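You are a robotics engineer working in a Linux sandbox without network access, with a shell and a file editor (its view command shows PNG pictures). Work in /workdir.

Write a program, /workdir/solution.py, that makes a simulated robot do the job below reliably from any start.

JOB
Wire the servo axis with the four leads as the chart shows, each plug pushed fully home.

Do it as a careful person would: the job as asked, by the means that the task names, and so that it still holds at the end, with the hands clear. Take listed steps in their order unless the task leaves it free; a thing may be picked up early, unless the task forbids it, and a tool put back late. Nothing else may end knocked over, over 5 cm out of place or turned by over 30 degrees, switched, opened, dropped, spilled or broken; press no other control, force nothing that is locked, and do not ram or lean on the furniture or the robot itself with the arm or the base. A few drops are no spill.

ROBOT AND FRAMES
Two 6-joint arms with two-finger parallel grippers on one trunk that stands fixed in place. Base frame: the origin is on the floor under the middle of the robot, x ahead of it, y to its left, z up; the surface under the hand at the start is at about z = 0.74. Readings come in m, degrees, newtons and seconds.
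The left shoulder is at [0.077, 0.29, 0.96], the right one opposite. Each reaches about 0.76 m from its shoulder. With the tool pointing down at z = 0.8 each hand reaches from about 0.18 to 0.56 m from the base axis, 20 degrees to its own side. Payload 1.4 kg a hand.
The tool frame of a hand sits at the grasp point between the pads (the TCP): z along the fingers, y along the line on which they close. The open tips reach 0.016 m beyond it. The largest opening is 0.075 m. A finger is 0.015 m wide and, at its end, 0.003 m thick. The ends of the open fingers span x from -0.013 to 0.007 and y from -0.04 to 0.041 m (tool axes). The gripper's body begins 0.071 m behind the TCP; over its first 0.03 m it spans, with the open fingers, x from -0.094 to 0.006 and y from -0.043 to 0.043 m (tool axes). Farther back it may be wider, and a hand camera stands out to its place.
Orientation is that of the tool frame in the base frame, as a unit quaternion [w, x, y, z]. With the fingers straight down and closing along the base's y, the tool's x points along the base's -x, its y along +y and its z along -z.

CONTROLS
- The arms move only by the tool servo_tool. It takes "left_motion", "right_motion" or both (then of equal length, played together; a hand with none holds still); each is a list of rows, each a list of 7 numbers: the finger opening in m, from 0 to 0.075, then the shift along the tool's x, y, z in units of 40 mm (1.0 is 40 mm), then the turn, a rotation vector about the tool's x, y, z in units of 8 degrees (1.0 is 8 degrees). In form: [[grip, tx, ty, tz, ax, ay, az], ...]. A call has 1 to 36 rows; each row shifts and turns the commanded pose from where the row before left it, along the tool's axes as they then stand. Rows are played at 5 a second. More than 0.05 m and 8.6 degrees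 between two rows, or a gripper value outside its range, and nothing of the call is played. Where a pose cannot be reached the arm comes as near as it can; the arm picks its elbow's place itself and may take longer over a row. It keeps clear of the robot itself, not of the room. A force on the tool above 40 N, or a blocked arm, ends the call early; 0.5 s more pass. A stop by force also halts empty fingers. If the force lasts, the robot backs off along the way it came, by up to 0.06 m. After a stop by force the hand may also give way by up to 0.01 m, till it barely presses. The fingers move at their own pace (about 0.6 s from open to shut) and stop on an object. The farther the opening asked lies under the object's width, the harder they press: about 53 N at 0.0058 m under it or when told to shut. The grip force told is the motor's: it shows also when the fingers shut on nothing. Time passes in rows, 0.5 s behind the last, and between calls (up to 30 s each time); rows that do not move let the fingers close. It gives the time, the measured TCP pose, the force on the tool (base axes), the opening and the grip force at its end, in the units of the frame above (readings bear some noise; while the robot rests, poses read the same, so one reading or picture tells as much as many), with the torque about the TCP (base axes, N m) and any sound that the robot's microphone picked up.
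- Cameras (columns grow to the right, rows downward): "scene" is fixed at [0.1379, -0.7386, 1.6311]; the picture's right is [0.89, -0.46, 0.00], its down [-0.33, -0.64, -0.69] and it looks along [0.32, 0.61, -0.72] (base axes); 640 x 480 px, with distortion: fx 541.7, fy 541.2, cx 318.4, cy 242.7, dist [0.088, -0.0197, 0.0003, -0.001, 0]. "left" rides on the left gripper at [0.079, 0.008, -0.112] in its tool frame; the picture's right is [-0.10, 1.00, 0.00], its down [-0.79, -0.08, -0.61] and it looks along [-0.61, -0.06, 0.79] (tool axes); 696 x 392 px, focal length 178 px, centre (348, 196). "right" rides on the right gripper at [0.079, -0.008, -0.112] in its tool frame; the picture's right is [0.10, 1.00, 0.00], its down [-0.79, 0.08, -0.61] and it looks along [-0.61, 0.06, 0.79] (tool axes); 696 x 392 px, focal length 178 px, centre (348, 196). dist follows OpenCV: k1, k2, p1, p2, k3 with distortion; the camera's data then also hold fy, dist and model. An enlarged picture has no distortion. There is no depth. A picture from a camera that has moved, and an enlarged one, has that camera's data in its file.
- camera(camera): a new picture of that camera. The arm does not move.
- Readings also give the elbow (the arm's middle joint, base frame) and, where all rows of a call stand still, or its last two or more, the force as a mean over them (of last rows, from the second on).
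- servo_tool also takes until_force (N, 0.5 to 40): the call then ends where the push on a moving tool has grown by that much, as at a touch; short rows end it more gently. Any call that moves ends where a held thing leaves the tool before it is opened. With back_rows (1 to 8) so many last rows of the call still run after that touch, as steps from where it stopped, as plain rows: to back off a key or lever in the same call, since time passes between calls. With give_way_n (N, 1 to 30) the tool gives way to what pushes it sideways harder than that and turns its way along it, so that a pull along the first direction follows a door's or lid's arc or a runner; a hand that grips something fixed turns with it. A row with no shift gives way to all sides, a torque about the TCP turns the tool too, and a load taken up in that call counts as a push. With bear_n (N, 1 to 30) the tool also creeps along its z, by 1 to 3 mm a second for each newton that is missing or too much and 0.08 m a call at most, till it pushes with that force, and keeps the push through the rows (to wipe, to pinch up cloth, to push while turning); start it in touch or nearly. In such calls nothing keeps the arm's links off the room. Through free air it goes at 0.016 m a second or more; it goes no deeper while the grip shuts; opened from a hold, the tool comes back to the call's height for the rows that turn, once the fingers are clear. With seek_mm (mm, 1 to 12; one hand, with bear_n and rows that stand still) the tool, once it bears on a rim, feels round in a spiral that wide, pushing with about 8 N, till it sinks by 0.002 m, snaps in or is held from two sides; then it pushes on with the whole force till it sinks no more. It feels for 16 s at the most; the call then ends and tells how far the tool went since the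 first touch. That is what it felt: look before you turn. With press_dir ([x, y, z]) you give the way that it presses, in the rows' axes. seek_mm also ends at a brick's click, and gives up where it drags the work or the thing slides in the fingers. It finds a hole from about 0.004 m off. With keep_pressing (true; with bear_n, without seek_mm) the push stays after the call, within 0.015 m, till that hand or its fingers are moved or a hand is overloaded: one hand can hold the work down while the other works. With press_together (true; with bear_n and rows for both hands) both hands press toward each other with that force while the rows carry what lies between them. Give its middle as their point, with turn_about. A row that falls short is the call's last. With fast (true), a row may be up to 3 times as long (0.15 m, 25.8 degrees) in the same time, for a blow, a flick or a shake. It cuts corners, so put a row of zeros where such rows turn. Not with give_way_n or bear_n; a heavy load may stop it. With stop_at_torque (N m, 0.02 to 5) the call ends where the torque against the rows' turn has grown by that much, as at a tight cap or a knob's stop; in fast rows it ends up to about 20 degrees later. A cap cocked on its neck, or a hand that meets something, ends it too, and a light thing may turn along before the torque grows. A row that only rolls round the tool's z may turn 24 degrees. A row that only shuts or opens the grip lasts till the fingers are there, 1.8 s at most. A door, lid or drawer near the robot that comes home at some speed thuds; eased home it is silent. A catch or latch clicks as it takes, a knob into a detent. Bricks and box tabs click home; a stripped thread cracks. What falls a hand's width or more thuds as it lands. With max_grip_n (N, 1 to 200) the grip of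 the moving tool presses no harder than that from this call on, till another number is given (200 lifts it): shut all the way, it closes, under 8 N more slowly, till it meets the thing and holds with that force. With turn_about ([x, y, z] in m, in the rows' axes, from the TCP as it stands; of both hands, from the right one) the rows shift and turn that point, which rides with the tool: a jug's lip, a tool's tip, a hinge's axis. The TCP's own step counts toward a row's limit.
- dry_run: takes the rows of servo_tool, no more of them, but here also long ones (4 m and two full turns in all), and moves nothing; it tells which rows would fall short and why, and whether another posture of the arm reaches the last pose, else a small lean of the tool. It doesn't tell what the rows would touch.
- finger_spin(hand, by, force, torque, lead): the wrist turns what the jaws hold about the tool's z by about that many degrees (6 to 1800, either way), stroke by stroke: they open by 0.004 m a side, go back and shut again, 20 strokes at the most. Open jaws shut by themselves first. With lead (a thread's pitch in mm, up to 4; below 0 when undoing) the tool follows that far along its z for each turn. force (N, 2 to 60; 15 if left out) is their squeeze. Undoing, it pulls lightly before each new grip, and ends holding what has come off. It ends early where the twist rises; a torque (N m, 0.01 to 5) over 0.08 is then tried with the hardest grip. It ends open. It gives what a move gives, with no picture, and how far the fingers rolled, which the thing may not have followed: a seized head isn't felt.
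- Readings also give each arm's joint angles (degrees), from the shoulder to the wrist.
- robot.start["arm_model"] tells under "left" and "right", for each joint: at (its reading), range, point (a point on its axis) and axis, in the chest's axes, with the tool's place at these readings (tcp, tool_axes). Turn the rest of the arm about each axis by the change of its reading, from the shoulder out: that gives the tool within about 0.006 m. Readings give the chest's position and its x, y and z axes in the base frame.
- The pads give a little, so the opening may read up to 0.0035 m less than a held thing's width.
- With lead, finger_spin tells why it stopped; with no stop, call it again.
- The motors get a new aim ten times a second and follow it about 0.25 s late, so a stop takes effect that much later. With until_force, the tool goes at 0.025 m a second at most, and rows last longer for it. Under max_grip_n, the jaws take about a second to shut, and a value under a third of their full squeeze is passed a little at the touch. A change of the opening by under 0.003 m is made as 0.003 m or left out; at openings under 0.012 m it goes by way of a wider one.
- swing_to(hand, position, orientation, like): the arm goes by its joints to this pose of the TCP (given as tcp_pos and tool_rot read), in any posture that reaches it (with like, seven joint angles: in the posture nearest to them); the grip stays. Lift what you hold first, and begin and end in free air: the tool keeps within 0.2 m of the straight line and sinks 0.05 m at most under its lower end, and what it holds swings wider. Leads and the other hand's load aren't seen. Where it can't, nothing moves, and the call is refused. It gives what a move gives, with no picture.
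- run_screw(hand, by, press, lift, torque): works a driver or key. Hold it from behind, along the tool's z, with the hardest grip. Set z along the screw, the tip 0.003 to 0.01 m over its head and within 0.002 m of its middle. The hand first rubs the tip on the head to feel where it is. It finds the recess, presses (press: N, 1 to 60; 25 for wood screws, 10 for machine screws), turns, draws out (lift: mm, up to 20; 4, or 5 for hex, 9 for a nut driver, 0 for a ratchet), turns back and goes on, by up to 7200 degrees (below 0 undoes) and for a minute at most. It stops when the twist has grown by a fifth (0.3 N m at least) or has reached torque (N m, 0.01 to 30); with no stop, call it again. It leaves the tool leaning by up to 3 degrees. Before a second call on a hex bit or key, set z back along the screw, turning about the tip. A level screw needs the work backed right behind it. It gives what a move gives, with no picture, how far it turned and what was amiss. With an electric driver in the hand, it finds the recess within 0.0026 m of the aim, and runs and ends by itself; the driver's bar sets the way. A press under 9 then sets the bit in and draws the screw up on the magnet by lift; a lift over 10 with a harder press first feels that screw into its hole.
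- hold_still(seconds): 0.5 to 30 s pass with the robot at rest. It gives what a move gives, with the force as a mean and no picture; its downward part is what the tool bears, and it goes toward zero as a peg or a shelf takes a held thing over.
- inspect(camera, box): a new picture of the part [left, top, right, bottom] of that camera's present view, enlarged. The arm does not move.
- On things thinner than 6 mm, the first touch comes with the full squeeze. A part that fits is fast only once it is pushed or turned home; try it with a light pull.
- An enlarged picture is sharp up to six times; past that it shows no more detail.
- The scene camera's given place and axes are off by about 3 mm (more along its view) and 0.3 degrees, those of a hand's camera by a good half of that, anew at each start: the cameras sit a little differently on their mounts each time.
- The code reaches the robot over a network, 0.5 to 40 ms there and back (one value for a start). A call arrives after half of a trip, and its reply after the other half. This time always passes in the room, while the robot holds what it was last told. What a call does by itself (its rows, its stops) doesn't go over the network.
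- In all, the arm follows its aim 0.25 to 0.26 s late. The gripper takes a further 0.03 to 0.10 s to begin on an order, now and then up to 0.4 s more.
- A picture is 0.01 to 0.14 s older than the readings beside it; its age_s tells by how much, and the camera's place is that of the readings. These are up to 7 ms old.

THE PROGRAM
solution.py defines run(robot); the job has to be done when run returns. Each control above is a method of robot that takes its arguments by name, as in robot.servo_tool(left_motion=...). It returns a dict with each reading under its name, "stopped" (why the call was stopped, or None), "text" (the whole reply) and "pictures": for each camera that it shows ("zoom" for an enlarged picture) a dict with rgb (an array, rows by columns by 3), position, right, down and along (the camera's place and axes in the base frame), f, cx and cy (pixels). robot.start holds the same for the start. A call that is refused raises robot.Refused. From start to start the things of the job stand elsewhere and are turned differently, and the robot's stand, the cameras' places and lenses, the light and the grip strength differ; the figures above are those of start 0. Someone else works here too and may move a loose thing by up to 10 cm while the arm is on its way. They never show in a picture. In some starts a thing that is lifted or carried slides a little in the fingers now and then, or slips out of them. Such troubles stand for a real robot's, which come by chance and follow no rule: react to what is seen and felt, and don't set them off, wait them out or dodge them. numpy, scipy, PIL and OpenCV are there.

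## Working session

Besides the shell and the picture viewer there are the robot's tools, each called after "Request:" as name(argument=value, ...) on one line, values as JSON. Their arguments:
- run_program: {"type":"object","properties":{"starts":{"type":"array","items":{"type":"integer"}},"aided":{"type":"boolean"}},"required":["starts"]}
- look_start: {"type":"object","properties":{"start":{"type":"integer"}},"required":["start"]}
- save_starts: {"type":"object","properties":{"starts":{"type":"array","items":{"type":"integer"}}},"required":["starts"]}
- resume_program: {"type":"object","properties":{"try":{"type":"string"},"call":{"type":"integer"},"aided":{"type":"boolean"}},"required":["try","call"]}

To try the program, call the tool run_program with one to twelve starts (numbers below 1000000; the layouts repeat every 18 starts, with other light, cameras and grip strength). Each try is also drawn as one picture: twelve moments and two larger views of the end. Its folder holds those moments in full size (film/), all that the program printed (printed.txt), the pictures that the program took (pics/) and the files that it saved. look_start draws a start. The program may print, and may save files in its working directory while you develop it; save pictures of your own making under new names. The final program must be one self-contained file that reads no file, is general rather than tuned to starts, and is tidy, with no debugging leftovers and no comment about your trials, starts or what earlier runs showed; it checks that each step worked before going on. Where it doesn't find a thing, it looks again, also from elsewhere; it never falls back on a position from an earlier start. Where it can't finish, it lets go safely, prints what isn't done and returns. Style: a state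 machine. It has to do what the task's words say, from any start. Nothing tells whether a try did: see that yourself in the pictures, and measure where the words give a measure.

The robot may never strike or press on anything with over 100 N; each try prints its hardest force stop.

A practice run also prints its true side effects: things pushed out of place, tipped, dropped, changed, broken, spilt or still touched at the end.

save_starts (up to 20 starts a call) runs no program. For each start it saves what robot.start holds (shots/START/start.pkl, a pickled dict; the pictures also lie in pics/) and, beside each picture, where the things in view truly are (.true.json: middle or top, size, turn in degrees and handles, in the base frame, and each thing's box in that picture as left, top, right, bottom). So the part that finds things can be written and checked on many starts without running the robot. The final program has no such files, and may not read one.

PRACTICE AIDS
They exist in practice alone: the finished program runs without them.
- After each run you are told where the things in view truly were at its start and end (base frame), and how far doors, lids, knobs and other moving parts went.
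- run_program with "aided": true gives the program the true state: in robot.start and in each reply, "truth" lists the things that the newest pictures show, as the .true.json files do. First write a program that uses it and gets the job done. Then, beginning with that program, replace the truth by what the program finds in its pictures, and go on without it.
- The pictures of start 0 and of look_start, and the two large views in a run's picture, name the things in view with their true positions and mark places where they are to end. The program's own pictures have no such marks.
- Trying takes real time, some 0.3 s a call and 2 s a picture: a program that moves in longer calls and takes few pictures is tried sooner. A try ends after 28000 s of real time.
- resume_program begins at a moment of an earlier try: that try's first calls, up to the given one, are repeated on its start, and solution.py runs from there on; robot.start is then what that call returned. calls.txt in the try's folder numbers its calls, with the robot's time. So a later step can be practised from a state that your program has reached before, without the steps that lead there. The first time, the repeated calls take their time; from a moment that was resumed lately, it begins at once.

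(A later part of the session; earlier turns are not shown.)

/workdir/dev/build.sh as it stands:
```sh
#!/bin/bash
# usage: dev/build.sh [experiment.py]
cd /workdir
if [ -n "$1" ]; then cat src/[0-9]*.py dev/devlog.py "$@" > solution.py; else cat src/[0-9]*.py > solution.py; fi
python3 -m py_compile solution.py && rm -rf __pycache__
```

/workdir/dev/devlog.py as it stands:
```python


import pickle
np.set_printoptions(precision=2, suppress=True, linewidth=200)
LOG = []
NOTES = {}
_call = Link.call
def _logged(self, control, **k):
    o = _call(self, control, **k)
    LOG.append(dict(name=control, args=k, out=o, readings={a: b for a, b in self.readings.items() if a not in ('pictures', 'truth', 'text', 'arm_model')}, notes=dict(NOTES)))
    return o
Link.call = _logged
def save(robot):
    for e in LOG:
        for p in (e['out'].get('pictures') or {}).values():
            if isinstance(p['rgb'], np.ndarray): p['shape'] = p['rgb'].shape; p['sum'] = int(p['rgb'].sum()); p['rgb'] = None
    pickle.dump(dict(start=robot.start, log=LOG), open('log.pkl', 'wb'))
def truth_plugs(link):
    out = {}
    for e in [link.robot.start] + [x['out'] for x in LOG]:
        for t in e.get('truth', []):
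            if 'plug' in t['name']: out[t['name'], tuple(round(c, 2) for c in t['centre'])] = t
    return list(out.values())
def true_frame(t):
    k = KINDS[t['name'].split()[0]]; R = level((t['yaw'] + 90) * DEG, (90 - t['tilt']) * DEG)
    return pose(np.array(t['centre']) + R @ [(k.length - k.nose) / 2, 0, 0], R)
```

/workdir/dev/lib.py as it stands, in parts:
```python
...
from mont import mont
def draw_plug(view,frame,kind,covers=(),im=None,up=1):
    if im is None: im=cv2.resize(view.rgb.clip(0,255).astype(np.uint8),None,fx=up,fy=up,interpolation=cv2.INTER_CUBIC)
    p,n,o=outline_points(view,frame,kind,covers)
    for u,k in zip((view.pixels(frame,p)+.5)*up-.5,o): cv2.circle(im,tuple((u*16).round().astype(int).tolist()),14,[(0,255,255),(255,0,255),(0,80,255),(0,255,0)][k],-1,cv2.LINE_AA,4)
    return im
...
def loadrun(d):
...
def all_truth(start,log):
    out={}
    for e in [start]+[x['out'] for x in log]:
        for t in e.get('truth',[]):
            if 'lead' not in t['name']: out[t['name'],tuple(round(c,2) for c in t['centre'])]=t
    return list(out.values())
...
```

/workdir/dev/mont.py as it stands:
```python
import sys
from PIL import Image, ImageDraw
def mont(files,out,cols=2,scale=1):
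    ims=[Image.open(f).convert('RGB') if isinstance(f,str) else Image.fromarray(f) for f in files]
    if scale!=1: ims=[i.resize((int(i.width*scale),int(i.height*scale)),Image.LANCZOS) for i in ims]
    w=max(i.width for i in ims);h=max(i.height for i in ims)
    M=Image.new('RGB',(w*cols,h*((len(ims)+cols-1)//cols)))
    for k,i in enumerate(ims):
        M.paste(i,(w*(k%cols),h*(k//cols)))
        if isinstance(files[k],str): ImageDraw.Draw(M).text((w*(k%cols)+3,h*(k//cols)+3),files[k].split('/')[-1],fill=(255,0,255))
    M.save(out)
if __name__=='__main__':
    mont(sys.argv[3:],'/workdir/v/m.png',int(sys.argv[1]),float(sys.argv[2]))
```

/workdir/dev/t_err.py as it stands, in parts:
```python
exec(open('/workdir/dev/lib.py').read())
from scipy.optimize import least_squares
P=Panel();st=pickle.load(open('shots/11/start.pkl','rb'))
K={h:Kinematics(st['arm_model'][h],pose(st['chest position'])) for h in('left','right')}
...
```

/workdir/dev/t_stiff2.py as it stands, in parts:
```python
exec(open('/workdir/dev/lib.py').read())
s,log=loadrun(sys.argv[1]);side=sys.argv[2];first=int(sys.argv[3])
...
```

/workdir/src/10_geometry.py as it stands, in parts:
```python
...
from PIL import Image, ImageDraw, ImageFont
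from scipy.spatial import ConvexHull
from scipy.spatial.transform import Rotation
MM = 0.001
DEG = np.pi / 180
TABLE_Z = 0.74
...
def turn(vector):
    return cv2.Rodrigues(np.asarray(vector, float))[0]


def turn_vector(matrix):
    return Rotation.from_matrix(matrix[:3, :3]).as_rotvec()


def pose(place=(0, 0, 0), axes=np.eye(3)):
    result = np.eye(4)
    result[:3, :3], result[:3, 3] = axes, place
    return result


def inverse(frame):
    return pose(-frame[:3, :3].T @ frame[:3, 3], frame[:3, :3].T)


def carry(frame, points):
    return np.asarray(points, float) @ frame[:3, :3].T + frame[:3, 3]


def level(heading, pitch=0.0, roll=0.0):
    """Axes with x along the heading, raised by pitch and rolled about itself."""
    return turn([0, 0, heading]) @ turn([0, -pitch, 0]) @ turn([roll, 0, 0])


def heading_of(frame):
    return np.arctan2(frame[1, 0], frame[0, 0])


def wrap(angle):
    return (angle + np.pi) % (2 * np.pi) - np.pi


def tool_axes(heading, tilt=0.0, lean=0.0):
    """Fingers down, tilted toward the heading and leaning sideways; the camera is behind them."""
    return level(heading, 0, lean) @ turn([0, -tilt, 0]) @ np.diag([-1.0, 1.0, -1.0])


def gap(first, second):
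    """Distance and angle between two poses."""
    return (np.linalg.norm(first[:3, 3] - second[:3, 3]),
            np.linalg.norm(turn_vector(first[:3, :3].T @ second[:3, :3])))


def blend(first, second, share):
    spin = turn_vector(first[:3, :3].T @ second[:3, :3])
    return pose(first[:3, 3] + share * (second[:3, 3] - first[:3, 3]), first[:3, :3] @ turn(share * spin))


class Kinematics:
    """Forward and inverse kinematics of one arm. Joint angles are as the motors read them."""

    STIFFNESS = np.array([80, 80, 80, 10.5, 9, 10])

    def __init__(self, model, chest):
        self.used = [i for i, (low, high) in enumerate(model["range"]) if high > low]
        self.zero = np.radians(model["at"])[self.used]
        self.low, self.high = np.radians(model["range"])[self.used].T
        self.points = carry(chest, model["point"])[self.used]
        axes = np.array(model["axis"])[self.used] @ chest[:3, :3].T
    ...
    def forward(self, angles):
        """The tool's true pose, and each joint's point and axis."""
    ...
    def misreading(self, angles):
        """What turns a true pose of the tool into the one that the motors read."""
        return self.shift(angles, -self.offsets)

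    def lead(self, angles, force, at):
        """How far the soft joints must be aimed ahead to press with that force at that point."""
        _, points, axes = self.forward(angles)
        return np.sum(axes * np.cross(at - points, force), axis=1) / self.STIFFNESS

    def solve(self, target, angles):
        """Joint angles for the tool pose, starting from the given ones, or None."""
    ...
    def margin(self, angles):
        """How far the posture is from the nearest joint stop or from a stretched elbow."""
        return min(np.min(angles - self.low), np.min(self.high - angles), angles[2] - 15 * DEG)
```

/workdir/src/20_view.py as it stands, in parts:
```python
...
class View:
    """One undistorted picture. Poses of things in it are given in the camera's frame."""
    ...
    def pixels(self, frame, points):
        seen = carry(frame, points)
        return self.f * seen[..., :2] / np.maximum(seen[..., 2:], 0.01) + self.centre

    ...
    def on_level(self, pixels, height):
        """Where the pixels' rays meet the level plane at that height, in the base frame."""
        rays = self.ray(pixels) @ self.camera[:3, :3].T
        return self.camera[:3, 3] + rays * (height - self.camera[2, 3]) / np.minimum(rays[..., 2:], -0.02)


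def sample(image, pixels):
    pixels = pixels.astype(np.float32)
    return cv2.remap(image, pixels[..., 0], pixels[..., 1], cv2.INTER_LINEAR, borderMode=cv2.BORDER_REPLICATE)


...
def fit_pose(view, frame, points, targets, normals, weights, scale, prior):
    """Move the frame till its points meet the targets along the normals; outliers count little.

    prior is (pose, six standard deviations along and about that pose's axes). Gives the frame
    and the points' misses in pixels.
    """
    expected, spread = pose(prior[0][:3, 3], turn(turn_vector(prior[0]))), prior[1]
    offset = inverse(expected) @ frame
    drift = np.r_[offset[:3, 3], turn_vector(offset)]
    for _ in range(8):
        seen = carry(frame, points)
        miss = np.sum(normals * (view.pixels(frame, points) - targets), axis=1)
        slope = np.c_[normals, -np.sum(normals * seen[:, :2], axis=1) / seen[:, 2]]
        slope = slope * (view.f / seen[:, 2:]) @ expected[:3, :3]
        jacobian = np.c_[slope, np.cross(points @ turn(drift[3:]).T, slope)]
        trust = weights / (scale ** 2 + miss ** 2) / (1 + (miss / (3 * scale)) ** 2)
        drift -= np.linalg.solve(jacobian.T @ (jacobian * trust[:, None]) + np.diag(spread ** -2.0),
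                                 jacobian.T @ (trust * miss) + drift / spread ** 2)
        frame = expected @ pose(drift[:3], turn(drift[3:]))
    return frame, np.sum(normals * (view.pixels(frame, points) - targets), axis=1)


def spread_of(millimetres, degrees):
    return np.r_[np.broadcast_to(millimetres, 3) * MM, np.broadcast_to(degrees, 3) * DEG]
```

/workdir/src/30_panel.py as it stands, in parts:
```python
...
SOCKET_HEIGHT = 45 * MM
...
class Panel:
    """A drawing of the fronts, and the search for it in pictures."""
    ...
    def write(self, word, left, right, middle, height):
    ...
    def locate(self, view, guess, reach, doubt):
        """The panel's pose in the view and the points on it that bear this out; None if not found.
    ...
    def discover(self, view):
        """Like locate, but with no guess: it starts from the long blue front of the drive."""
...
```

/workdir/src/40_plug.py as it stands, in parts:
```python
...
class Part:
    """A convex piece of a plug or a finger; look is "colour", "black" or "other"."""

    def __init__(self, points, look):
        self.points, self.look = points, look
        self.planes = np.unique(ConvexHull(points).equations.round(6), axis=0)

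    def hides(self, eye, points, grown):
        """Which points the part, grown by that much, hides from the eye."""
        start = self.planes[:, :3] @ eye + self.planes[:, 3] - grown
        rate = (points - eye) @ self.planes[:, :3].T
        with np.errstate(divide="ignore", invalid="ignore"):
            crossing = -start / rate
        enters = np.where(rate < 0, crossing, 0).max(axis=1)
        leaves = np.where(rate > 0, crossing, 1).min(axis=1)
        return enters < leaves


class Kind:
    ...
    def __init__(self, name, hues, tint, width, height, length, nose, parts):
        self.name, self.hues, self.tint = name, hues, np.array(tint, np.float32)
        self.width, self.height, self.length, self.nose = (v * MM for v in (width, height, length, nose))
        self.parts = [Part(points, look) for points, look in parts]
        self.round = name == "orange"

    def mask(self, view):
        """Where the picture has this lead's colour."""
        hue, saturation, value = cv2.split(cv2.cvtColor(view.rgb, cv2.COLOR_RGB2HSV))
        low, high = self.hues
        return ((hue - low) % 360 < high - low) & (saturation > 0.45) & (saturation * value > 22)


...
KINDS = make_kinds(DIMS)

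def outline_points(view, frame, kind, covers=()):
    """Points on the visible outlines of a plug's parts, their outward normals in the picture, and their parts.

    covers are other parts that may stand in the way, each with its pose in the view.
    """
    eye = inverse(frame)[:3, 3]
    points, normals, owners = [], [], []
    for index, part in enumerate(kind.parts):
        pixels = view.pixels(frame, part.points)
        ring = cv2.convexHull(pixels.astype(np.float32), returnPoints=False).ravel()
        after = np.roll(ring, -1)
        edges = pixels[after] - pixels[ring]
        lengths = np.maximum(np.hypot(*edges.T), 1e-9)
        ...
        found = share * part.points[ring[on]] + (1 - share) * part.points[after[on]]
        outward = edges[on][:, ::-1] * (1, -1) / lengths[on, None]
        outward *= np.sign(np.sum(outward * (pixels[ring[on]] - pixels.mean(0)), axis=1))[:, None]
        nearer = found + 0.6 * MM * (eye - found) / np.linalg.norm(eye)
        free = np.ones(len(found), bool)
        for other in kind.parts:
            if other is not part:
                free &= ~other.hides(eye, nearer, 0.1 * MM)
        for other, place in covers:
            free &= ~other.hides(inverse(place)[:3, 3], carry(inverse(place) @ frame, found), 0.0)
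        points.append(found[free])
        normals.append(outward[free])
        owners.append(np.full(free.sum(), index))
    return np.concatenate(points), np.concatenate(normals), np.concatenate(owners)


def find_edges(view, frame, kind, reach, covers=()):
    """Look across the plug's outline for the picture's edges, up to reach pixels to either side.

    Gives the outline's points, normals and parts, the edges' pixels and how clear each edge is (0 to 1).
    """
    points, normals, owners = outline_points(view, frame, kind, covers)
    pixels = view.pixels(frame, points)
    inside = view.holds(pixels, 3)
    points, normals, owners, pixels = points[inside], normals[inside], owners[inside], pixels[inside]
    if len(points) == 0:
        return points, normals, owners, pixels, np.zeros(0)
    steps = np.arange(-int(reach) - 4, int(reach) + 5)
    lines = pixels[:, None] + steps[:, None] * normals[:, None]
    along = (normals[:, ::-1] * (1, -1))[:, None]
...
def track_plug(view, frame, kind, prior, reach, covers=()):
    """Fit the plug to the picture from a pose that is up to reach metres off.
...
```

```bash
cd /workdir && cat > src/50_arm.py <<'E'


# ---------------------------------------------------------------- the arms

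class Link:
    """The line to the robot; keeps its newest readings."""

    def __init__(self, robot):
        self.robot = robot
        self.readings = robot.start

    def call(self, control, **arguments):
        reply = getattr(self.robot, control)(**arguments)
        if "left_tcp_pos" in reply:
            self.readings = reply
        return reply


class Arm:
    """One arm with its gripper and camera. Its poses are true ones, as far as it is calibrated."""

    def __init__(self, link, side):
        start = link.robot.start
        self.link, self.side = link, side
        self.sign = 1 if side == "left" else -1
        chest = pose(start["chest position"], np.array(start["chest axes"]).T)
        self.kinematics = Kinematics(start["arm_model"][side], chest)
        self.lens = View(start["pictures"][side])
        self.mount = self.given_mount = inverse(self.read_tool) @ self.lens.camera
        self.balance = np.ones(3)
        self.command, self.posture = self.read_tool, self.angles
        self.opening = self.reading("grip_width")

    def reading(self, name):
        return self.link.readings[f"{self.side}_{name}"]

    @property
    def read_tool(self):
        w, x, y, z = self.reading("tool_rot")
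        return pose(self.reading("tcp_pos"), Rotation.from_quat([x, y, z, w]).as_matrix())

    @property
    def angles(self):
        return np.radians(self.reading("joint angles"))[self.kinematics.used]

    @property
    def tool(self):
        return inverse(self.kinematics.misreading(self.angles)) @ self.read_tool

    @property
    def aim(self):
        return inverse(self.kinematics.misreading(self.posture)) @ self.command

    @property
    def camera(self):
        return self.tool @ self.mount

    def look(self, at, zoom):
        """A picture from the hand, enlarged about that point."""
        size = self.lens.size / zoom
        corner = np.clip(self.lens.pixels(inverse(self.camera), at) - size / 2, 0, self.lens.size - size)
        box = [int(round(v)) for v in (*corner, *(corner + size))]
        view = View(self.link.call("inspect", camera=self.side, box=box)["pictures"]["zoom"], self.balance)
        view.camera = self.camera
        return view

    def row(self, target):
        posture = self.kinematics.solve(target, self.posture)
        if posture is not None:
            self.posture = posture
        command = self.kinematics.misreading(self.posture) @ target
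        step = inverse(self.command) @ command
        shift, spin = step[:3, 3] / 0.04, turn_vector(step) / (8 * DEG)
        share = 1 / max(1.0, np.linalg.norm(shift) / 1.2, np.linalg.norm(spin) / 1.05)
        self.command = rigid(self.command @ pose(0.04 * share * shift, turn(8 * DEG * share * spin)))
        return [float(v) for v in (np.clip(self.opening, 0, 0.075), *(share * shift), *(share * spin))]

    def play(self, targets, rest=0, **options):
        """Go through the poses, one a row; False if the robot stopped on the way."""
        targets = list(targets) + list(targets[-1:]) * rest
        for first in range(0, len(targets), 36):
            rows = [self.row(target) for target in targets[first:first + 36]]
            if self.link.call("servo_tool", **{f"{self.side}_motion": rows}, **options)["stopped"]:
                self.command, self.posture = self.read_tool, self.angles
                return False
        return True

    def move(self, *waypoints, pace=0.02, rest=1, **options):
        """Go through the poses in straight lines, at most pace metres a row."""
        return self.play(line(self.aim, *waypoints, pace=pace), rest, **options)

    def grip(self, opening, **options):
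        self.opening = opening
        self.play([self.aim], rest=2, **options)
        return self.reading("grip_width")

    def settle(self, target, tolerance, tries=4):
        """Bring the soft arm to the pose, by aiming beyond it by what it lacks."""
        for _ in range(tries):
            distance, angle = gap(self.tool, target)
            if distance < tolerance and angle < 0.7 * DEG + 5 * tolerance:
                return True
            aim = blend(self.aim, self.aim @ inverse(self.tool) @ target, 1.0 if distance > 2 * MM else 0.7)
            if gap(aim, target)[0] > 0.015 or not self.move(aim, pace=0.008):
                return False
        return gap(self.tool, target)[0] < 2 * tolerance

    def press(self, held, forces, at):
        """Stay at the pose while pressing with these forces, one a row, at that point."""
        angles = self.angles
        return self.play([self.kinematics.shift(angles, self.kinematics.lead(angles, force, at)) @ held
                          for force in forces])


class Calibration:
    """Finds the joints' offsets, the cameras' mounts and the panel's place from sightings of the panel."""

    SPREAD = np.r_[np.full(6, 2.5 * DEG), spread_of(1.8, 0.2)]

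    def __init__(self, arms):
        self.arms, self.sightings, self.unknowns = arms, [], None

    @property
    def panel(self):
        x, y, heading = self.unknowns[:3]
        return pose([x, y, TABLE_Z + SOCKET_HEIGHT], level(heading))

    def add(self, arm, seen, points):
        """Take in the panel's pose in the arm's camera, and the points on it that bore this out."""
        if self.unknowns is None:
            first = arm.camera @ seen
            self.unknowns = np.r_[first[:2, 3], heading_of(first), np.zeros(12 * len(self.arms))]
        middle = pose(points.mean(axis=0))
        self.sightings.append((arm, arm.angles, arm.read_tool, middle, seen @ middle))
        fit = least_squares(self.misses, self.unknowns, loss="soft_l1", f_scale=2, x_scale=0.01, max_nfev=12)
        self.misses(fit.x)

    def misses(self, unknowns):
        self.unknowns = unknowns
        own = unknowns[3:].reshape(-1, 12)
        for arm, values in zip(self.arms, own):
            arm.kinematics.offsets = values[:6]
            arm.mount = arm.given_mount @ pose(values[6:9], turn(values[9:]))
        misses, panel = [(own / self.SPREAD).ravel()], self.panel
        for arm, angles, read, middle, seen in self.sightings:
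            error = inverse(arm.kinematics.misreading(angles) @ panel @ middle) @ read @ arm.mount @ seen
            misses.append(np.r_[error[:3, 3], cv2.Rodrigues(error[:3, :3])[0].ravel()] / spread_of(1.0, 0.35))
        return np.concatenate(misses)
E
python3 - <<'E'
p='/workdir/src/10_geometry.py';s=open(p).read()
s=s.replace("from scipy.spatial import ConvexHull","from scipy.optimize import least_squares\nfrom scipy.spatial import ConvexHull")
s=s.replace('''def carry(frame, points):''','''def rigid(frame):
    """The pose without the rounding errors that repeated products leave in its axes."""
    return pose(frame[:3, 3], turn(turn_vector(frame)))


def carry(frame, points):''')
s=s.replace('''    return pose(first[:3, 3] + share * (second[:3, 3] - first[:3, 3]), first[:3, :3] @ turn(share * spin))
''','''    return pose(first[:3, 3] + share * (second[:3, 3] - first[:3, 3]), first[:3, :3] @ turn(share * spin))


def line(origin, *waypoints, pace):
    """Poses along straight lines through the waypoints, at most pace metres apart."""
    poses = []
    for target in waypoints:
        distance, angle = gap(origin, target)
        count = max(1, int(np.ceil(max(distance / pace, angle / min(7.5 * DEG, 5 * pace)))))
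        poses += [blend(origin, target, (i + 1) / count) for i in range(count)]
        origin = target
    return poses
''')
open(p,'w').write(s)
p='/workdir/src/20_view.py';s=open(p).read()
s=s.replace("expected, spread = pose(prior[0][:3, 3], turn(turn_vector(prior[0]))), prior[1]","expected, spread = rigid(prior[0]), prior[1]")
open(p,'w').write(s)
p='/workdir/dev/devlog.py';s=open(p).read()
s=s.replace("def save(robot):\n","""_look = Arm.look
def _looked(self, *a, **k):
    v = _look(self, *a, **k); LOG[-1].update(camera=v.camera, balance=self.balance, side=self.side, tool=self.tool); return v
Arm.look = _looked
def show(T): return f"{T[:3,3]*1000} {turn_vector(T)/DEG}"
def save(robot):
""")
open(p,'w').write(s)
E
cat > dev/e14.py <<'E'


def run(robot):
    link=Link(robot);arms=[Arm(link,s) for s in('left','right')];panel=Panel();cal=Calibration(arms)
    def park(a): a.move(pose([.28,a.sign*.38,1.0],tool_axes(a.sign*30*DEG)),pace=.04)
    try:
        for a in arms: park(a)
        for a in arms:
            s=a.sign;NOTES['tag']='panel'
            a.move(pose([.33,s*.08,.93],tool_axes(-s*10*DEG,45*DEG)),pace=.04)
            v=a.look(carry(a.camera,[0,-.4,1]),1.8)
            g=np.median(sample(v.rgb,v.pixels(inverse(v.camera),np.stack(np.meshgrid(np.linspace(.36,.44,20),np.linspace(-.1,.1,20),[TABLE_Z]),-1)[:,:,0])).reshape(-1,3),axis=0)
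            a.balance=g.mean()/g
            cal.add(a,*panel.discover(v))
            for place,heading,tilt,lean,aim in (((-.12,.20,.11),-45,35,0,.07),((-.11,.08,.07),0,40,25,.07),((-.11,-.03,.10),40,25,0,.06),((-.17,.08,.19),0,15,-15,.05),((-.08,.24,.14),0,5,0,.15),((-.075,.04,.03),0,45,0,.04)):
                P=cal.panel
                T=P@pose(np.multiply(place,(1,s,1))+[0,.03,0],tool_axes(s*heading*DEG,tilt*DEG,s*lean*DEG))
                q=a.kinematics.solve(T,a.angles)
                if q is None or a.kinematics.margin(q)<3*DEG: print('skip',place);continue
                a.move(T,pace=.04)
                v=a.look(carry(P,[0,s*aim+.03,0]),2)
                f=panel.locate(v,inverse(v.camera)@P,25,5)
                if f is None: print('lost',place);continue
                cal.add(a,*f)
            NOTES['tag']='over'
            a.move(pose([.33,s*.2,.98],tool_axes(0,20*DEG)),pose([.40,s*.40,1.0],tool_axes(s*15*DEG,20*DEG)),pace=.04)
            a.look(carry(a.camera,[0,-.4,1]),1.4)
            a.move(pose([.46,s*.36,1.0],tool_axes(s*80*DEG,-5*DEG)),pace=.04)
            a.look(carry(a.camera,[0,-.4,1]),1.4)
            NOTES['tag']='plug';done=set()
            for t in sorted(truth_plugs(link),key=lambda t:t['centre'][0]):
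                if t['centre'][1]*s<0 or t['name'] in done: continue
                done.add(t['name']);F=true_frame(t);hd=heading_of(F)
                if t['centre'][0]>.45 and abs(t['centre'][1]-cal.panel[1,3]-.05)<.40: continue
                for tilt,h,dh in((10,.05,0),(40,.05,35),(46,.02,0)):
                    T=pose(carry(F,[-.03,0,h]),tool_axes(hd-s*dh*DEG,tilt*DEG))
                    q=a.kinematics.solve(T,a.angles)
                    if q is None or a.kinematics.margin(q)<5*DEG: continue
                    NOTES['plug']=t
                    U=T.copy();U[2,3]=.88;V=a.aim;V[2,3]=max(V[2,3],.88)
                    a.move(V,U,T,pace=.035)
                    a.look(carry(F,[-.015,0,0]),5)
                V=a.aim;V[2,3]=max(V[2,3],.92);a.move(V)
            NOTES.clear();park(a)
        m=cal.misses(cal.unknowns)
        print('rms',np.sqrt(np.mean(m[24:].reshape(-1,6)**2,axis=0)),len(cal.sightings),show(cal.panel))
        LOG[-1]['notes']['panel']=cal.panel;LOG[-1]['notes']['unknowns']=cal.unknowns
    finally: save(robot)
E
dev/build.sh dev/e14.py
```

```text
(no output)
```

Request:
run_program(starts=[0,4,9,13], aided=true)

```text
start 0: the program ran to its end; ended at 74 s after 51 calls; force stops 0; side effects: none; picture: runs/017_start0/film.png
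truly, at the start (base frame, m): red power lead middle [0.58, 0.233, 0.754]; green network lead middle [0.396, 0.279, 0.743]; green plug middle [0.375, 0.391, 0.747], turned -13.0 degrees; green plug middle [0.463, 0.371, 0.747], turned -13.0 degrees; yellow encoder lead middle [0.437, -0.272, 0.744]; yellow plug middle [0.4, -0.351, 0.747], turned 171.0 degrees; yellow plug middle [0.468, -0.384, 0.747], turned 171.0 degrees; orange motor lead middle [0.659, -0.407, 0.745]; orange plug middle [0.601, -0.471, 0.75], turned 143.0 degrees; orange plug middle [0.673, -0.525, 0.75], turned 143.0 degrees
truly, at the end (base frame, m): red power lead middle [0.58, 0.233, 0.754]; green network lead middle [0.396, 0.279, 0.743]; green plug middle [0.375, 0.391, 0.747], turned -13.0 degrees; green plug middle [0.463, 0.371, 0.747], turned -13.0 degrees; yellow encoder lead middle [0.437, -0.272, 0.744]; yellow plug middle [0.4, -0.351, 0.747], turned 171.0 degrees; yellow plug middle [0.468, -0.384, 0.747], turned 171.0 degrees; orange motor lead middle [0.659, -0.407, 0.745]; orange plug middle [0.601, -0.471, 0.75], turned 143.0 degrees; orange plug middle [0.673, -0.525, 0.75], turned 143.0 degrees
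skip (-0.11, -0.03, 0.1)
rms [1.48 0.84 0.74 0.55 0.46 0.52] 13 [488.26 -82.05 785.  ] [ 0.    0.   -0.23]

start 4: the program ran to its end; ended at 94 s after 62 calls; force stops 0; side effects: none; picture: runs/017_start4/film.png
truly, at the start (base frame, m): red power lead middle [0.612, 0.357, 0.744]; red plug middle [0.636, 0.466, 0.748], turned -36.0 degrees; red plug middle [0.709, 0.414, 0.748], turned -36.0 degrees; green network lead middle [0.422, 0.212, 0.743]; green plug middle [0.403, 0.324, 0.747], turned -13.0 degrees; green plug middle [0.491, 0.303, 0.747], turned -16.0 degrees; yellow encoder lead middle [0.408, -0.4, 0.744]; yellow plug middle [0.335, -0.49, 0.747], turned 170.0 degrees; yellow plug middle [0.424, -0.506, 0.747], turned 170.0 degrees; orange motor lead middle [0.544, -0.318, 0.745]; orange plug middle [0.438, -0.373, 0.75], turned 162.0 degrees; orange plug middle [0.525, -0.399, 0.75], turned 163.0 degrees
truly, at the end (base frame, m): red power lead middle [0.612, 0.357, 0.744]; red plug middle [0.636, 0.466, 0.748], turned -36.0 degrees; red plug middle [0.709, 0.414, 0.748], turned -36.0 degrees; green network lead middle [0.422, 0.212, 0.743]; green plug middle [0.403, 0.324, 0.747], turned -13.0 degrees; green plug middle [0.491, 0.303, 0.747], turned -16.0 degrees; yellow encoder lead middle [0.408, -0.4, 0.744]; yellow plug middle [0.335, -0.491, 0.747], turned 170.0 degrees; yellow plug middle [0.424, -0.506, 0.747], turned 170.0 degrees; orange motor lead middle [0.544, -0.318, 0.745]; orange plug middle [0.438, -0.373, 0.75], turned 162.0 degrees; orange plug middle [0.525, -0.399, 0.75], turned 163.0 degrees
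skip (-0.11, -0.03, 0.1)
rms [1.91 0.64 0.75 0.49 0.55 0.65] 13 [471.49 -90.53 785.  ] [ 0.    0.   -1.32]

start 9: the program ran to its end; ended at 98 s after 64 calls; force stops 0; side effects: none; picture: runs/017_start9/film.png
truly, at the start (base frame, m): red power lead middle [0.601, 0.341, 0.744]; red plug middle [0.532, 0.429, 0.748], turned 14.0 degrees; red plug middle [0.619, 0.451, 0.748], turned 14.0 degrees; green network lead middle [0.412, 0.292, 0.743]; green plug middle [0.323, 0.362, 0.747], turned 28.0 degrees; green plug middle [0.402, 0.405, 0.747], turned 28.0 degrees; yellow encoder lead middle [0.376, -0.241, 0.743]; yellow plug middle [0.365, -0.352, 0.747], turned -162.0 degrees; yellow plug middle [0.451, -0.324, 0.747], turned -162.0 degrees; orange motor lead middle [0.565, -0.348, 0.745]; orange plug middle [0.54, -0.457, 0.75], turned -169.0 degrees; orange plug middle [0.628, -0.441, 0.75], turned -170.0 degrees
truly, at the end (base frame, m): red power lead middle [0.601, 0.341, 0.744]; red plug middle [0.532, 0.429, 0.748], turned 14.0 degrees; red plug middle [0.619, 0.451, 0.748], turned 14.0 degrees; green network lead middle [0.412, 0.292, 0.743]; green plug middle [0.323, 0.362, 0.747], turned 28.0 degrees; green plug middle [0.402, 0.405, 0.747], turned 28.0 degrees; yellow encoder lead middle [0.376, -0.241, 0.743]; yellow plug middle [0.365, -0.352, 0.747], turned -162.0 degrees; yellow plug middle [0.451, -0.324, 0.747], turned -162.0 degrees; orange motor lead middle [0.565, -0.348, 0.745]; orange plug middle [0.54, -0.457, 0.75], turned -169.0 degrees; orange plug middle [0.628, -0.441, 0.75], turned -170.0 degrees
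skip (-0.11, -0.03, 0.1)
rms [1.76 0.76 0.71 0.49 0.45 0.61] 13 [ 477.72 -102.85  785.  ] [ 0.    0.   -2.71]

start 13: the program ran to its end; ended at 78 s after 53 calls; force stops 0; side effects: none; picture: runs/017_start13/film.png
truly, at the start (base frame, m): red power lead middle [0.615, 0.282, 0.744]; red plug middle [0.59, 0.391, 0.748], turned -10.0 degrees; red plug middle [0.678, 0.375, 0.748], turned -10.0 degrees; green network lead middle [0.432, 0.124, 0.743]; green plug middle [0.371, 0.214, 0.747], turned 15.0 degrees; green plug middle [0.458, 0.238, 0.747], turned 15.0 degrees; yellow encoder lead middle [0.408, -0.369, 0.743]; yellow plug middle [0.403, -0.48, 0.747], turned -159.0 degrees; yellow plug middle [0.487, -0.447, 0.747], turned -159.0 degrees; orange motor lead middle [0.575, -0.342, 0.745]; orange plug middle [0.557, -0.396, 0.75], turned -172.0 degrees; orange plug middle [0.646, -0.383, 0.75], turned -173.0 degrees
truly, at the end (base frame, m): red power lead middle [0.615, 0.282, 0.744]; red plug middle [0.59, 0.391, 0.748], turned -10.0 degrees; red plug middle [0.678, 0.375, 0.748], turned -10.0 degrees; green network lead middle [0.432, 0.124, 0.743]; green plug middle [0.371, 0.214, 0.747], turned 15.0 degrees; green plug middle [0.458, 0.238, 0.747], turned 15.0 degrees; yellow encoder lead middle [0.408, -0.369, 0.743]; yellow plug middle [0.403, -0.48, 0.747], turned -159.0 degrees; yellow plug middle [0.487, -0.447, 0.747], turned -159.0 degrees; orange motor lead middle [0.575, -0.342, 0.745]; orange plug middle [0.557, -0.396, 0.75], turned -172.0 degrees; orange plug middle [0.646, -0.383, 0.75], turned -173.0 degrees
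skip (-0.11, -0.03, 0.1)
rms [1.27 0.78 0.84 0.68 0.55 0.27] 13 [ 482.74 -139.89  785.  ] [ 0.    0.   -1.23]
```

```bash
cd /workdir && python3 - <<'E'
p='/workdir/src/40_plug.py';s=open(p).read()
s=s.replace('''def outline_points(view, frame, kind, covers=()):
    """Points on the visible outlines of a plug's parts, their outward normals in the picture, and their parts.

    covers are other parts that may stand in the way, each with its pose in the view.
    """''','''def outline_points(view, frame, kind):
    """Points on the visible outlines of a plug's parts, their outward normals in the picture, and their parts."""''')
s=s.replace('''        for other, place in covers:
            free &= ~other.hides(inverse(place)[:3, 3], carry(inverse(place) @ frame, found), 0.0)
''','')
s=s.replace(', covers=()','').replace(', covers)',')').replace('of a plug or a finger','of a plug')
s+='''

def likeness(view, frame, kind, coloured, dark):
    """How well the plug's body covers coloured pixels, its sleeve dark ones and its nose neither (1 at best)."""
    hulls = [cv2.convexHull(view.pixels(frame, part.points).astype(np.float32))[:, 0] for part in kind.parts]
    low = np.clip(np.floor(np.concatenate(hulls).min(axis=0)), 0, view.size - 1).astype(int)
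    high = np.clip(np.ceil(np.concatenate(hulls).max(axis=0)) + 1, low + 1, view.size).astype(int)
    labels = np.zeros((high - low)[::-1], np.uint8)
    eye = inverse(frame)[:3, 3]
    for index in np.argsort([-abs(eye[0] - part.points[:, 0].mean()) for part in kind.parts]):
        mark = 1 + ("colour", "black", "other").index(kind.parts[index].look)
        cv2.fillConvexPoly(labels, np.round(8 * (hulls[index] - low)).astype(np.int32), mark, shift=3)
    window = np.s_[low[1]:high[1], low[0]:high[0]]
    coloured, dark = coloured[window], dark[window]
    score = np.sum(2.0 * coloured[labels == 1] - 1) + 2 * np.sum(2.0 * dark[labels == 2] - 1)
    return (score - np.sum(coloured[labels == 3])) / max(cv2.contourArea(hulls[0]), 1)


def find_plugs(view, kind):
    """The plugs of that kind that lie on the table in the view, each as its pose in the base frame."""
    coloured = cv2.morphologyEx(kind.mask(view).astype(np.uint8), cv2.MORPH_CLOSE, np.ones((3, 3)))
    spots = view.on_level(np.indices(coloured.shape)[::-1].transpose(1, 2, 0), TABLE_Z + kind.height / 2)
    depth = (spots - view.camera[:3, 3]) @ view.camera[:3, 2]
    thickness = cv2.distanceTransform(coloured, cv2.DIST_L2, 5) * depth / view.f
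    on_table = (np.abs(spots[..., 0] - 0.52) < 0.34) & (np.abs(spots[..., 1]) < 0.75)
    count, labels, _, middles = cv2.connectedComponentsWithStats(
        ((thickness > 0.33 * kind.height) & on_table).astype(np.uint8))
    plugs = []
    for label in range(1, count):
        blob = labels == label
        if thickness[blob].max() > 25 * MM:
            continue
        dark = (view.rgb.max(axis=2) < 0.45 * np.median(view.rgb[blob].max(axis=1))) & (coloured == 0)
        middle = view.on_level(middles[label], TABLE_Z + kind.height / 2)
        guesses = [inverse(view.camera) @ pose(middle, level(heading, 0, roll)) @ pose([kind.length / 2, 0, 0])
                   for heading in np.arange(0, 360, 15) * DEG for roll in kind.rolls]
        guesses.sort(key=lambda guess: -likeness(view, guess, kind, coloured, dark))
        fits = [track_plug(view, guess, kind, (guess, spread_of(8, 12)), 5 * MM) for guess in guesses[:3]]
        scores = [support + likeness(view, frame, kind, coloured, dark) for frame, support in fits]
        best = int(np.argmax(scores))
        plugs.append((view.camera @ fits[best][0], fits[best][1], scores[best]))
    return plugs
'''
s=s.replace('''        self.round = name == "orange"
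''','''        self.round = name == "orange"
        self.rolls = (0.0,) if self.round else (0.0, np.pi / 2)
''')
open(p,'w').write(s)
p='/workdir/dev/lib.py';s=open(p).read()
s=s.replace("kind,covers=(),","kind,").replace("kind,covers)","kind)")
s+='''def view_of(e):
    v=View(e['pic'],e.get('balance',np.ones(3)))
    if 'camera' in e: v.camera=e['camera']
    return v
def hpr(F): return np.array([heading_of(F),np.arcsin(F[2,0]),np.arctan2(F[2,1],F[2,2])])/DEG
'''
open(p,'w').write(s)
E
cat > dev/t_find.py <<'E'
exec(open('/workdir/dev/lib.py').read())
for d in sys.argv[1:]:
    s,log=loadrun(d);truth=all_truth(s,log);print(d)
    for e in log:
        if 'pic' in e and e['notes'].get('tag') in('over','plug'):
            v=view_of(e);t0=time.time()
            for k in KINDS.values():
                if e['notes']['tag']=='plug' and k.name not in e['notes']['plug']['name']: continue
                for F,sup,sc in find_plugs(v,k):
                    c=carry(F,[(k.nose-k.length)/2,0,0])
                    t=min((t for t in truth if t['name']==k.name+' plug'),key=lambda t:np.linalg.norm(c-t['centre']))
                    if e['notes']['tag']=='plug' and t is not e['notes']['plug'] and t!=e['notes']['plug']: continue
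                    a=hpr(F);a[0]=wrap((a[0]-t['yaw']-90)*DEG)/DEG
                    print(e['notes']['tag'],e['pic']['file'][-12:-9],k.name,f'{sup:.2f} {sc:.2f}',((c-t['centre'])*1000).round(),a.round(1))
E
python3 dev/t_find.py runs/017_start0 runs/017_start4
```

```text
runs/017_start0
over 019 red 1.00 2.29 [10. -1. -2.] [-4.6 -5.9 90.6]
over 019 red 0.42 0.23 [ 32. -41.  -1.] [53.1  1.  84.6]
over 019 red 1.00 2.13 [13.  1. -3.] [ 2.4  3.6 15.1]
over 019 green 1.00 1.78 [ 8.  2. -1.] [-0.2  0.7 -7.6]
over 019 green 1.00 1.81 [8. 2. 0.] [  2.7   5.  -14.1]
over 022 red 1.00 2.34 [10.  2. -1.] [ -0.4  -0.  102.7]
over 022 red 1.00 2.35 [12.  2. -4.] [-0.5  0.7 92.9]
over 022 green 1.00 1.73 [ 7.  4. -3.] [1.7 5.5 4.7]
over 022 green 1.00 1.68 [ 9.  4. -3.] [ 1.2  7.5 83.9]
plug 024 green 0.98 1.93 [11.  4.  2.] [ 1.1  2.3 -2.5]
plug 027 green 0.99 2.13 [11.  3.  0.] [2.7 1.9 5.6]
over 051 yellow 0.93 1.98 [4. 1. 7.] [-179.7    1.4  115.8]
over 051 yellow 0.93 2.01 [4. 1. 6.] [-177.9    3.6  103.2]
over 051 orange 1.00 1.28 [ 11. -12.  -3.] [15.5 -3.  -0.7]
over 051 orange 0.74 0.87 [14. -8. -2.] [18.9 -1.9 -0.6]
over 054 green 0.31 0.05 [ 320. -484.    2.] [119.9  -2.6  -8.8]
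over 054 yellow 0.29 0.18 [ 20. 127.   0.] [-13.8   1.2  89.4]
over 054 yellow 1.00 1.99 [ 5. -7.  1.] [-0.5 -3.9 -3.8]
over 054 yellow 1.00 2.13 [ 6. -7.  4.] [-2.8  5.8 64.8]
over 054 yellow 0.46 0.32 [382. 183.   3.] [-72.8  -2.6  87.2]
over 054 yellow 0.39 0.22 [387. 186.   3.] [-59.2   0.   90.6]
over 054 yellow 0.31 0.11 [375.  83.   1.] [-82.4  -0.3  89.7]
over 054 orange 1.00 1.63 [ 11. -12.  -4.] [-3.9  7.9  7.8]
plug 056 yellow 0.92 2.01 [ 8. -6.  3.] [-0.8  2.3  1.4]
plug 059 yellow 0.99 2.10 [ 6. -4.  2.] [-1.9  1.4 -3. ]
runs/017_start4
over 019 red 0.90 1.68 [-5. -8. -0.] [175.    2.4  96.6]
over 019 red 0.83 1.58 [-6. -8.  1.] [156.1   9.4  -1.2]
over 019 green 1.00 1.78 [-3. -4. -2.] [-0.3  1.5 -8.9]
over 019 green 1.00 1.71 [-1. -5. -4.] [ -2.1  -1.6 -17.4]
over 022 red 0.17 -0.11 [  53. -319.   -0.] [97.2 -0.2 86.8]
over 022 red 0.20 0.07 [  70. -322.    1.] [97.  -0.8 99.4]
over 022 red 0.88 1.80 [ -5. -11.   0.] [179.6   2.5  91.1]
over 022 green 1.00 1.44 [-3. -3. -2.] [-1.3  2.1 85.7]
over 022 green 1.00 1.50 [-3. -4. -1.] [ 0.8  3.4 82.1]
plug 024 green 0.98 1.96 [ 1. -3.  3.] [-0.1  2.4 88.3]
plug 027 green 0.98 2.12 [ 1. -3. -0.] [ 2.   2.6 94. ]
plug 033 red 0.69 1.56 [-3. -2. -1.] [176.9   2.6   1.8]
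plug 036 red 0.59 1.49 [ 4.  3. -4.] [-160.1    7.7   85.6]
over 058 yellow 1.00 1.19 [-16. -15.  -1.] [-2.5 -2.5 88.2]
over 058 yellow 1.00 2.07 [-20. -21.  -1.] [-3.7  4.5 -2.3]
over 058 orange 0.57 1.35 [-13.   3.  -1.] [-161.7   -2.2    0.1]
over 058 orange 0.70 1.32 [-12.   1.  -2.] [-160.     0.6    0.5]
over 060 yellow 0.35 0.43 [417. 386.   3.] [-96.5  -0.8  -3.2]
over 060 yellow 0.36 0.35 [422. 372.   3.] [-59.3  -0.6  86.1]
over 060 yellow 1.00 1.90 [-24. -13.  -1.] [-0.8  6.  -0.3]
over 060 yellow 0.35 0.04 [-23.   8.  -2.] [174.2   2.9  87.2]
over 060 yellow 0.35 0.03 [-30.   4.  -0.] [-170.    -0.5   87. ]
over 060 orange 0.15 -0.15 [276. 194.   0.] [-27.7  -0.3   0.1]
over 060 orange 1.00 2.18 [-20. -14.  -6.] [-5.  11.4 -5. ]
over 060 orange 1.00 2.13 [-18. -17.  -3.] [-7.4  9.8 -2.5]
plug 071 orange 0.90 1.90 [-14. -11.   3.] [-2.3 -2.8 -3.4]
plug 074 orange 0.94 1.89 [-15. -12.   1.] [-0.4 -0.1  5.4]
```

```bash
cd /workdir
cat > dev/e15.py <<'E'


def run(robot):
    link=Link(robot);arms=[Arm(link,s) for s in('left','right')];panel=Panel();cal=Calibration(arms)
    def park(a): a.move(pose([.26,a.sign*.42,1.0],tool_axes(a.sign*30*DEG)),pace=.04)
    rng=np.random.default_rng(1)
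    try:
        for a in arms: park(a)
        for a in arms:
            s=a.sign;NOTES['tag']='panel'
            a.move(pose([.33,s*.08,.93],tool_axes(-s*10*DEG,45*DEG)),pace=.04)
            v=a.look(carry(a.camera,[0,-.4,1]),1.8)
            f=panel.discover(v);cal.add(a,*f);LOG[-1]['seen']=f
            n=0
            while n<30:
                P=cal.panel
                T=pose([rng.uniform(.25,.43),s*rng.uniform(-.2,.45),rng.uniform(.82,.98)],tool_axes(rng.uniform(-100,100)*DEG,rng.uniform(-10,55)*DEG,rng.uniform(-30,30)*DEG))
                C=T@a.mount;aim=carry(P,[0,np.clip(carry(inverse(P),C[:3,3])[1],-.1,.2),0]);c=carry(inverse(C),aim)
                if c[2]<.1 or abs(c[0]/c[2])>1.1 or not -.85<c[1]/c[2]<-.1 or np.linalg.norm(c)>.36 or C[0,3]>P[0,3]-.11 or C[2,3]<.81: continue
                if carry(T,[-.094,0,-.047])[0]>P[0,3]-.03 and carry(T,[-.094,0,-.047])[2]<.88: continue
                q=a.kinematics.solve(T,a.angles)
                if q is None or a.kinematics.margin(q)<8*DEG: continue
                k=int(np.abs(q-a.posture).max()/(5*DEG))+3
                path=[a.kinematics.forward(a.posture+(q-a.posture)*u)[0] for u in np.linspace(0,1,k)[1:]]
                pts=np.concatenate([carry(t,[[0,0,.016],[-.094,.06,-.047],[-.094,-.06,-.047],[.09,0,-.12]]) for t in path])
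                if pts[:,2].min()<.785 or np.any((pts[:,0]>P[0,3]-.03)&(pts[:,2]<.87)) or pts[:,0].max()>.56: continue
                a.play(path,rest=1);n+=1
                v=a.look(aim,2.2)
                f=panel.locate(v,inverse(v.camera)@P,25,5)
                if f is None or len(f[1])<12: continue
                LOG[-1]['seen']=f
                if n<10: cal.add(a,*f)
            U=a.aim;U[2,3]=.97;a.move(U,pose([.3,s*.2,.98],tool_axes(0,20*DEG)),pace=.04)
            NOTES['tag']='over'
            a.move(pose([.44,s*.36,.95],tool_axes(s*80*DEG,-5*DEG)),pace=.04)
            a.look(carry(a.camera,[0,-.4,1]),1.6)
            NOTES.clear();park(a)
    finally: save(robot)
E
dev/build.sh dev/e15.py
```

```text
(no output)
```

Request:
run_program(starts=[0,4,9], aided=true)

```text
start 0: the program ran to its end; ended at 149 s after 134 calls; force stops 1, the hardest at 42 N; side effects: none; picture: runs/018_start0/film.png
truly, at the start (base frame, m): red power lead middle [0.58, 0.233, 0.754]; green network lead middle [0.396, 0.279, 0.743]; green plug middle [0.375, 0.391, 0.747], turned -13.0 degrees; green plug middle [0.463, 0.371, 0.747], turned -13.0 degrees; yellow encoder lead middle [0.437, -0.272, 0.744]; yellow plug middle [0.4, -0.351, 0.747], turned 171.0 degrees; yellow plug middle [0.468, -0.384, 0.747], turned 171.0 degrees; orange motor lead middle [0.659, -0.407, 0.745]; orange plug middle [0.601, -0.471, 0.75], turned 143.0 degrees; orange plug middle [0.673, -0.525, 0.75], turned 143.0 degrees
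truly, at the end (base frame, m): red power lead middle [0.58, 0.233, 0.754]; green network lead middle [0.396, 0.279, 0.743]; green plug middle [0.375, 0.391, 0.747], turned -13.0 degrees; green plug middle [0.463, 0.371, 0.747], turned -13.0 degrees; yellow encoder lead middle [0.378, -0.346, 0.744]; yellow plug middle [0.452, -0.338, 0.756], turned -76.0 degrees; yellow plug middle [0.491, -0.34, 0.747], turned -118.0 degrees; orange motor lead middle [0.659, -0.407, 0.745]; orange plug middle [0.601, -0.471, 0.75], turned 143.0 degrees; orange plug middle [0.673, -0.525, 0.75], turned 143.0 degrees; wiring chart middle [0.761, -0.155, 0.873], turned -90.0 degrees

start 4: the program ran to its end; ended at 275 s after 134 calls; force stops 0; side effects: none; picture: runs/018_start4/film.png
truly, at the start (base frame, m): red power lead middle [0.612, 0.357, 0.744]; red plug middle [0.636, 0.466, 0.748], turned -36.0 degrees; red plug middle [0.709, 0.414, 0.748], turned -36.0 degrees; green network lead middle [0.422, 0.212, 0.743]; green plug middle [0.403, 0.324, 0.747], turned -13.0 degrees; green plug middle [0.491, 0.303, 0.747], turned -16.0 degrees; yellow encoder lead middle [0.408, -0.4, 0.744]; yellow plug middle [0.335, -0.49, 0.747], turned 170.0 degrees; yellow plug middle [0.424, -0.506, 0.747], turned 170.0 degrees; orange motor lead middle [0.544, -0.318, 0.745]; orange plug middle [0.438, -0.373, 0.75], turned 162.0 degrees; orange plug middle [0.525, -0.399, 0.75], turned 163.0 degrees
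truly, at the end (base frame, m): red power lead middle [0.612, 0.357, 0.744]; red plug middle [0.636, 0.466, 0.748], turned -36.0 degrees; red plug middle [0.709, 0.414, 0.748], turned -36.0 degrees; green network lead middle [0.422, 0.212, 0.743]; green plug middle [0.403, 0.324, 0.747], turned -13.0 degrees; green plug middle [0.491, 0.303, 0.747], turned -16.0 degrees; yellow encoder lead middle [0.408, -0.4, 0.744]; yellow plug middle [0.335, -0.49, 0.747], turned 170.0 degrees; yellow plug middle [0.424, -0.506, 0.747], turned 170.0 degrees; orange motor lead middle [0.544, -0.318, 0.745]; orange plug middle [0.438, -0.373, 0.75], turned 162.0 degrees; orange plug middle [0.525, -0.399, 0.75], turned 163.0 degrees

start 9: the simulator could not run this start; take another
```

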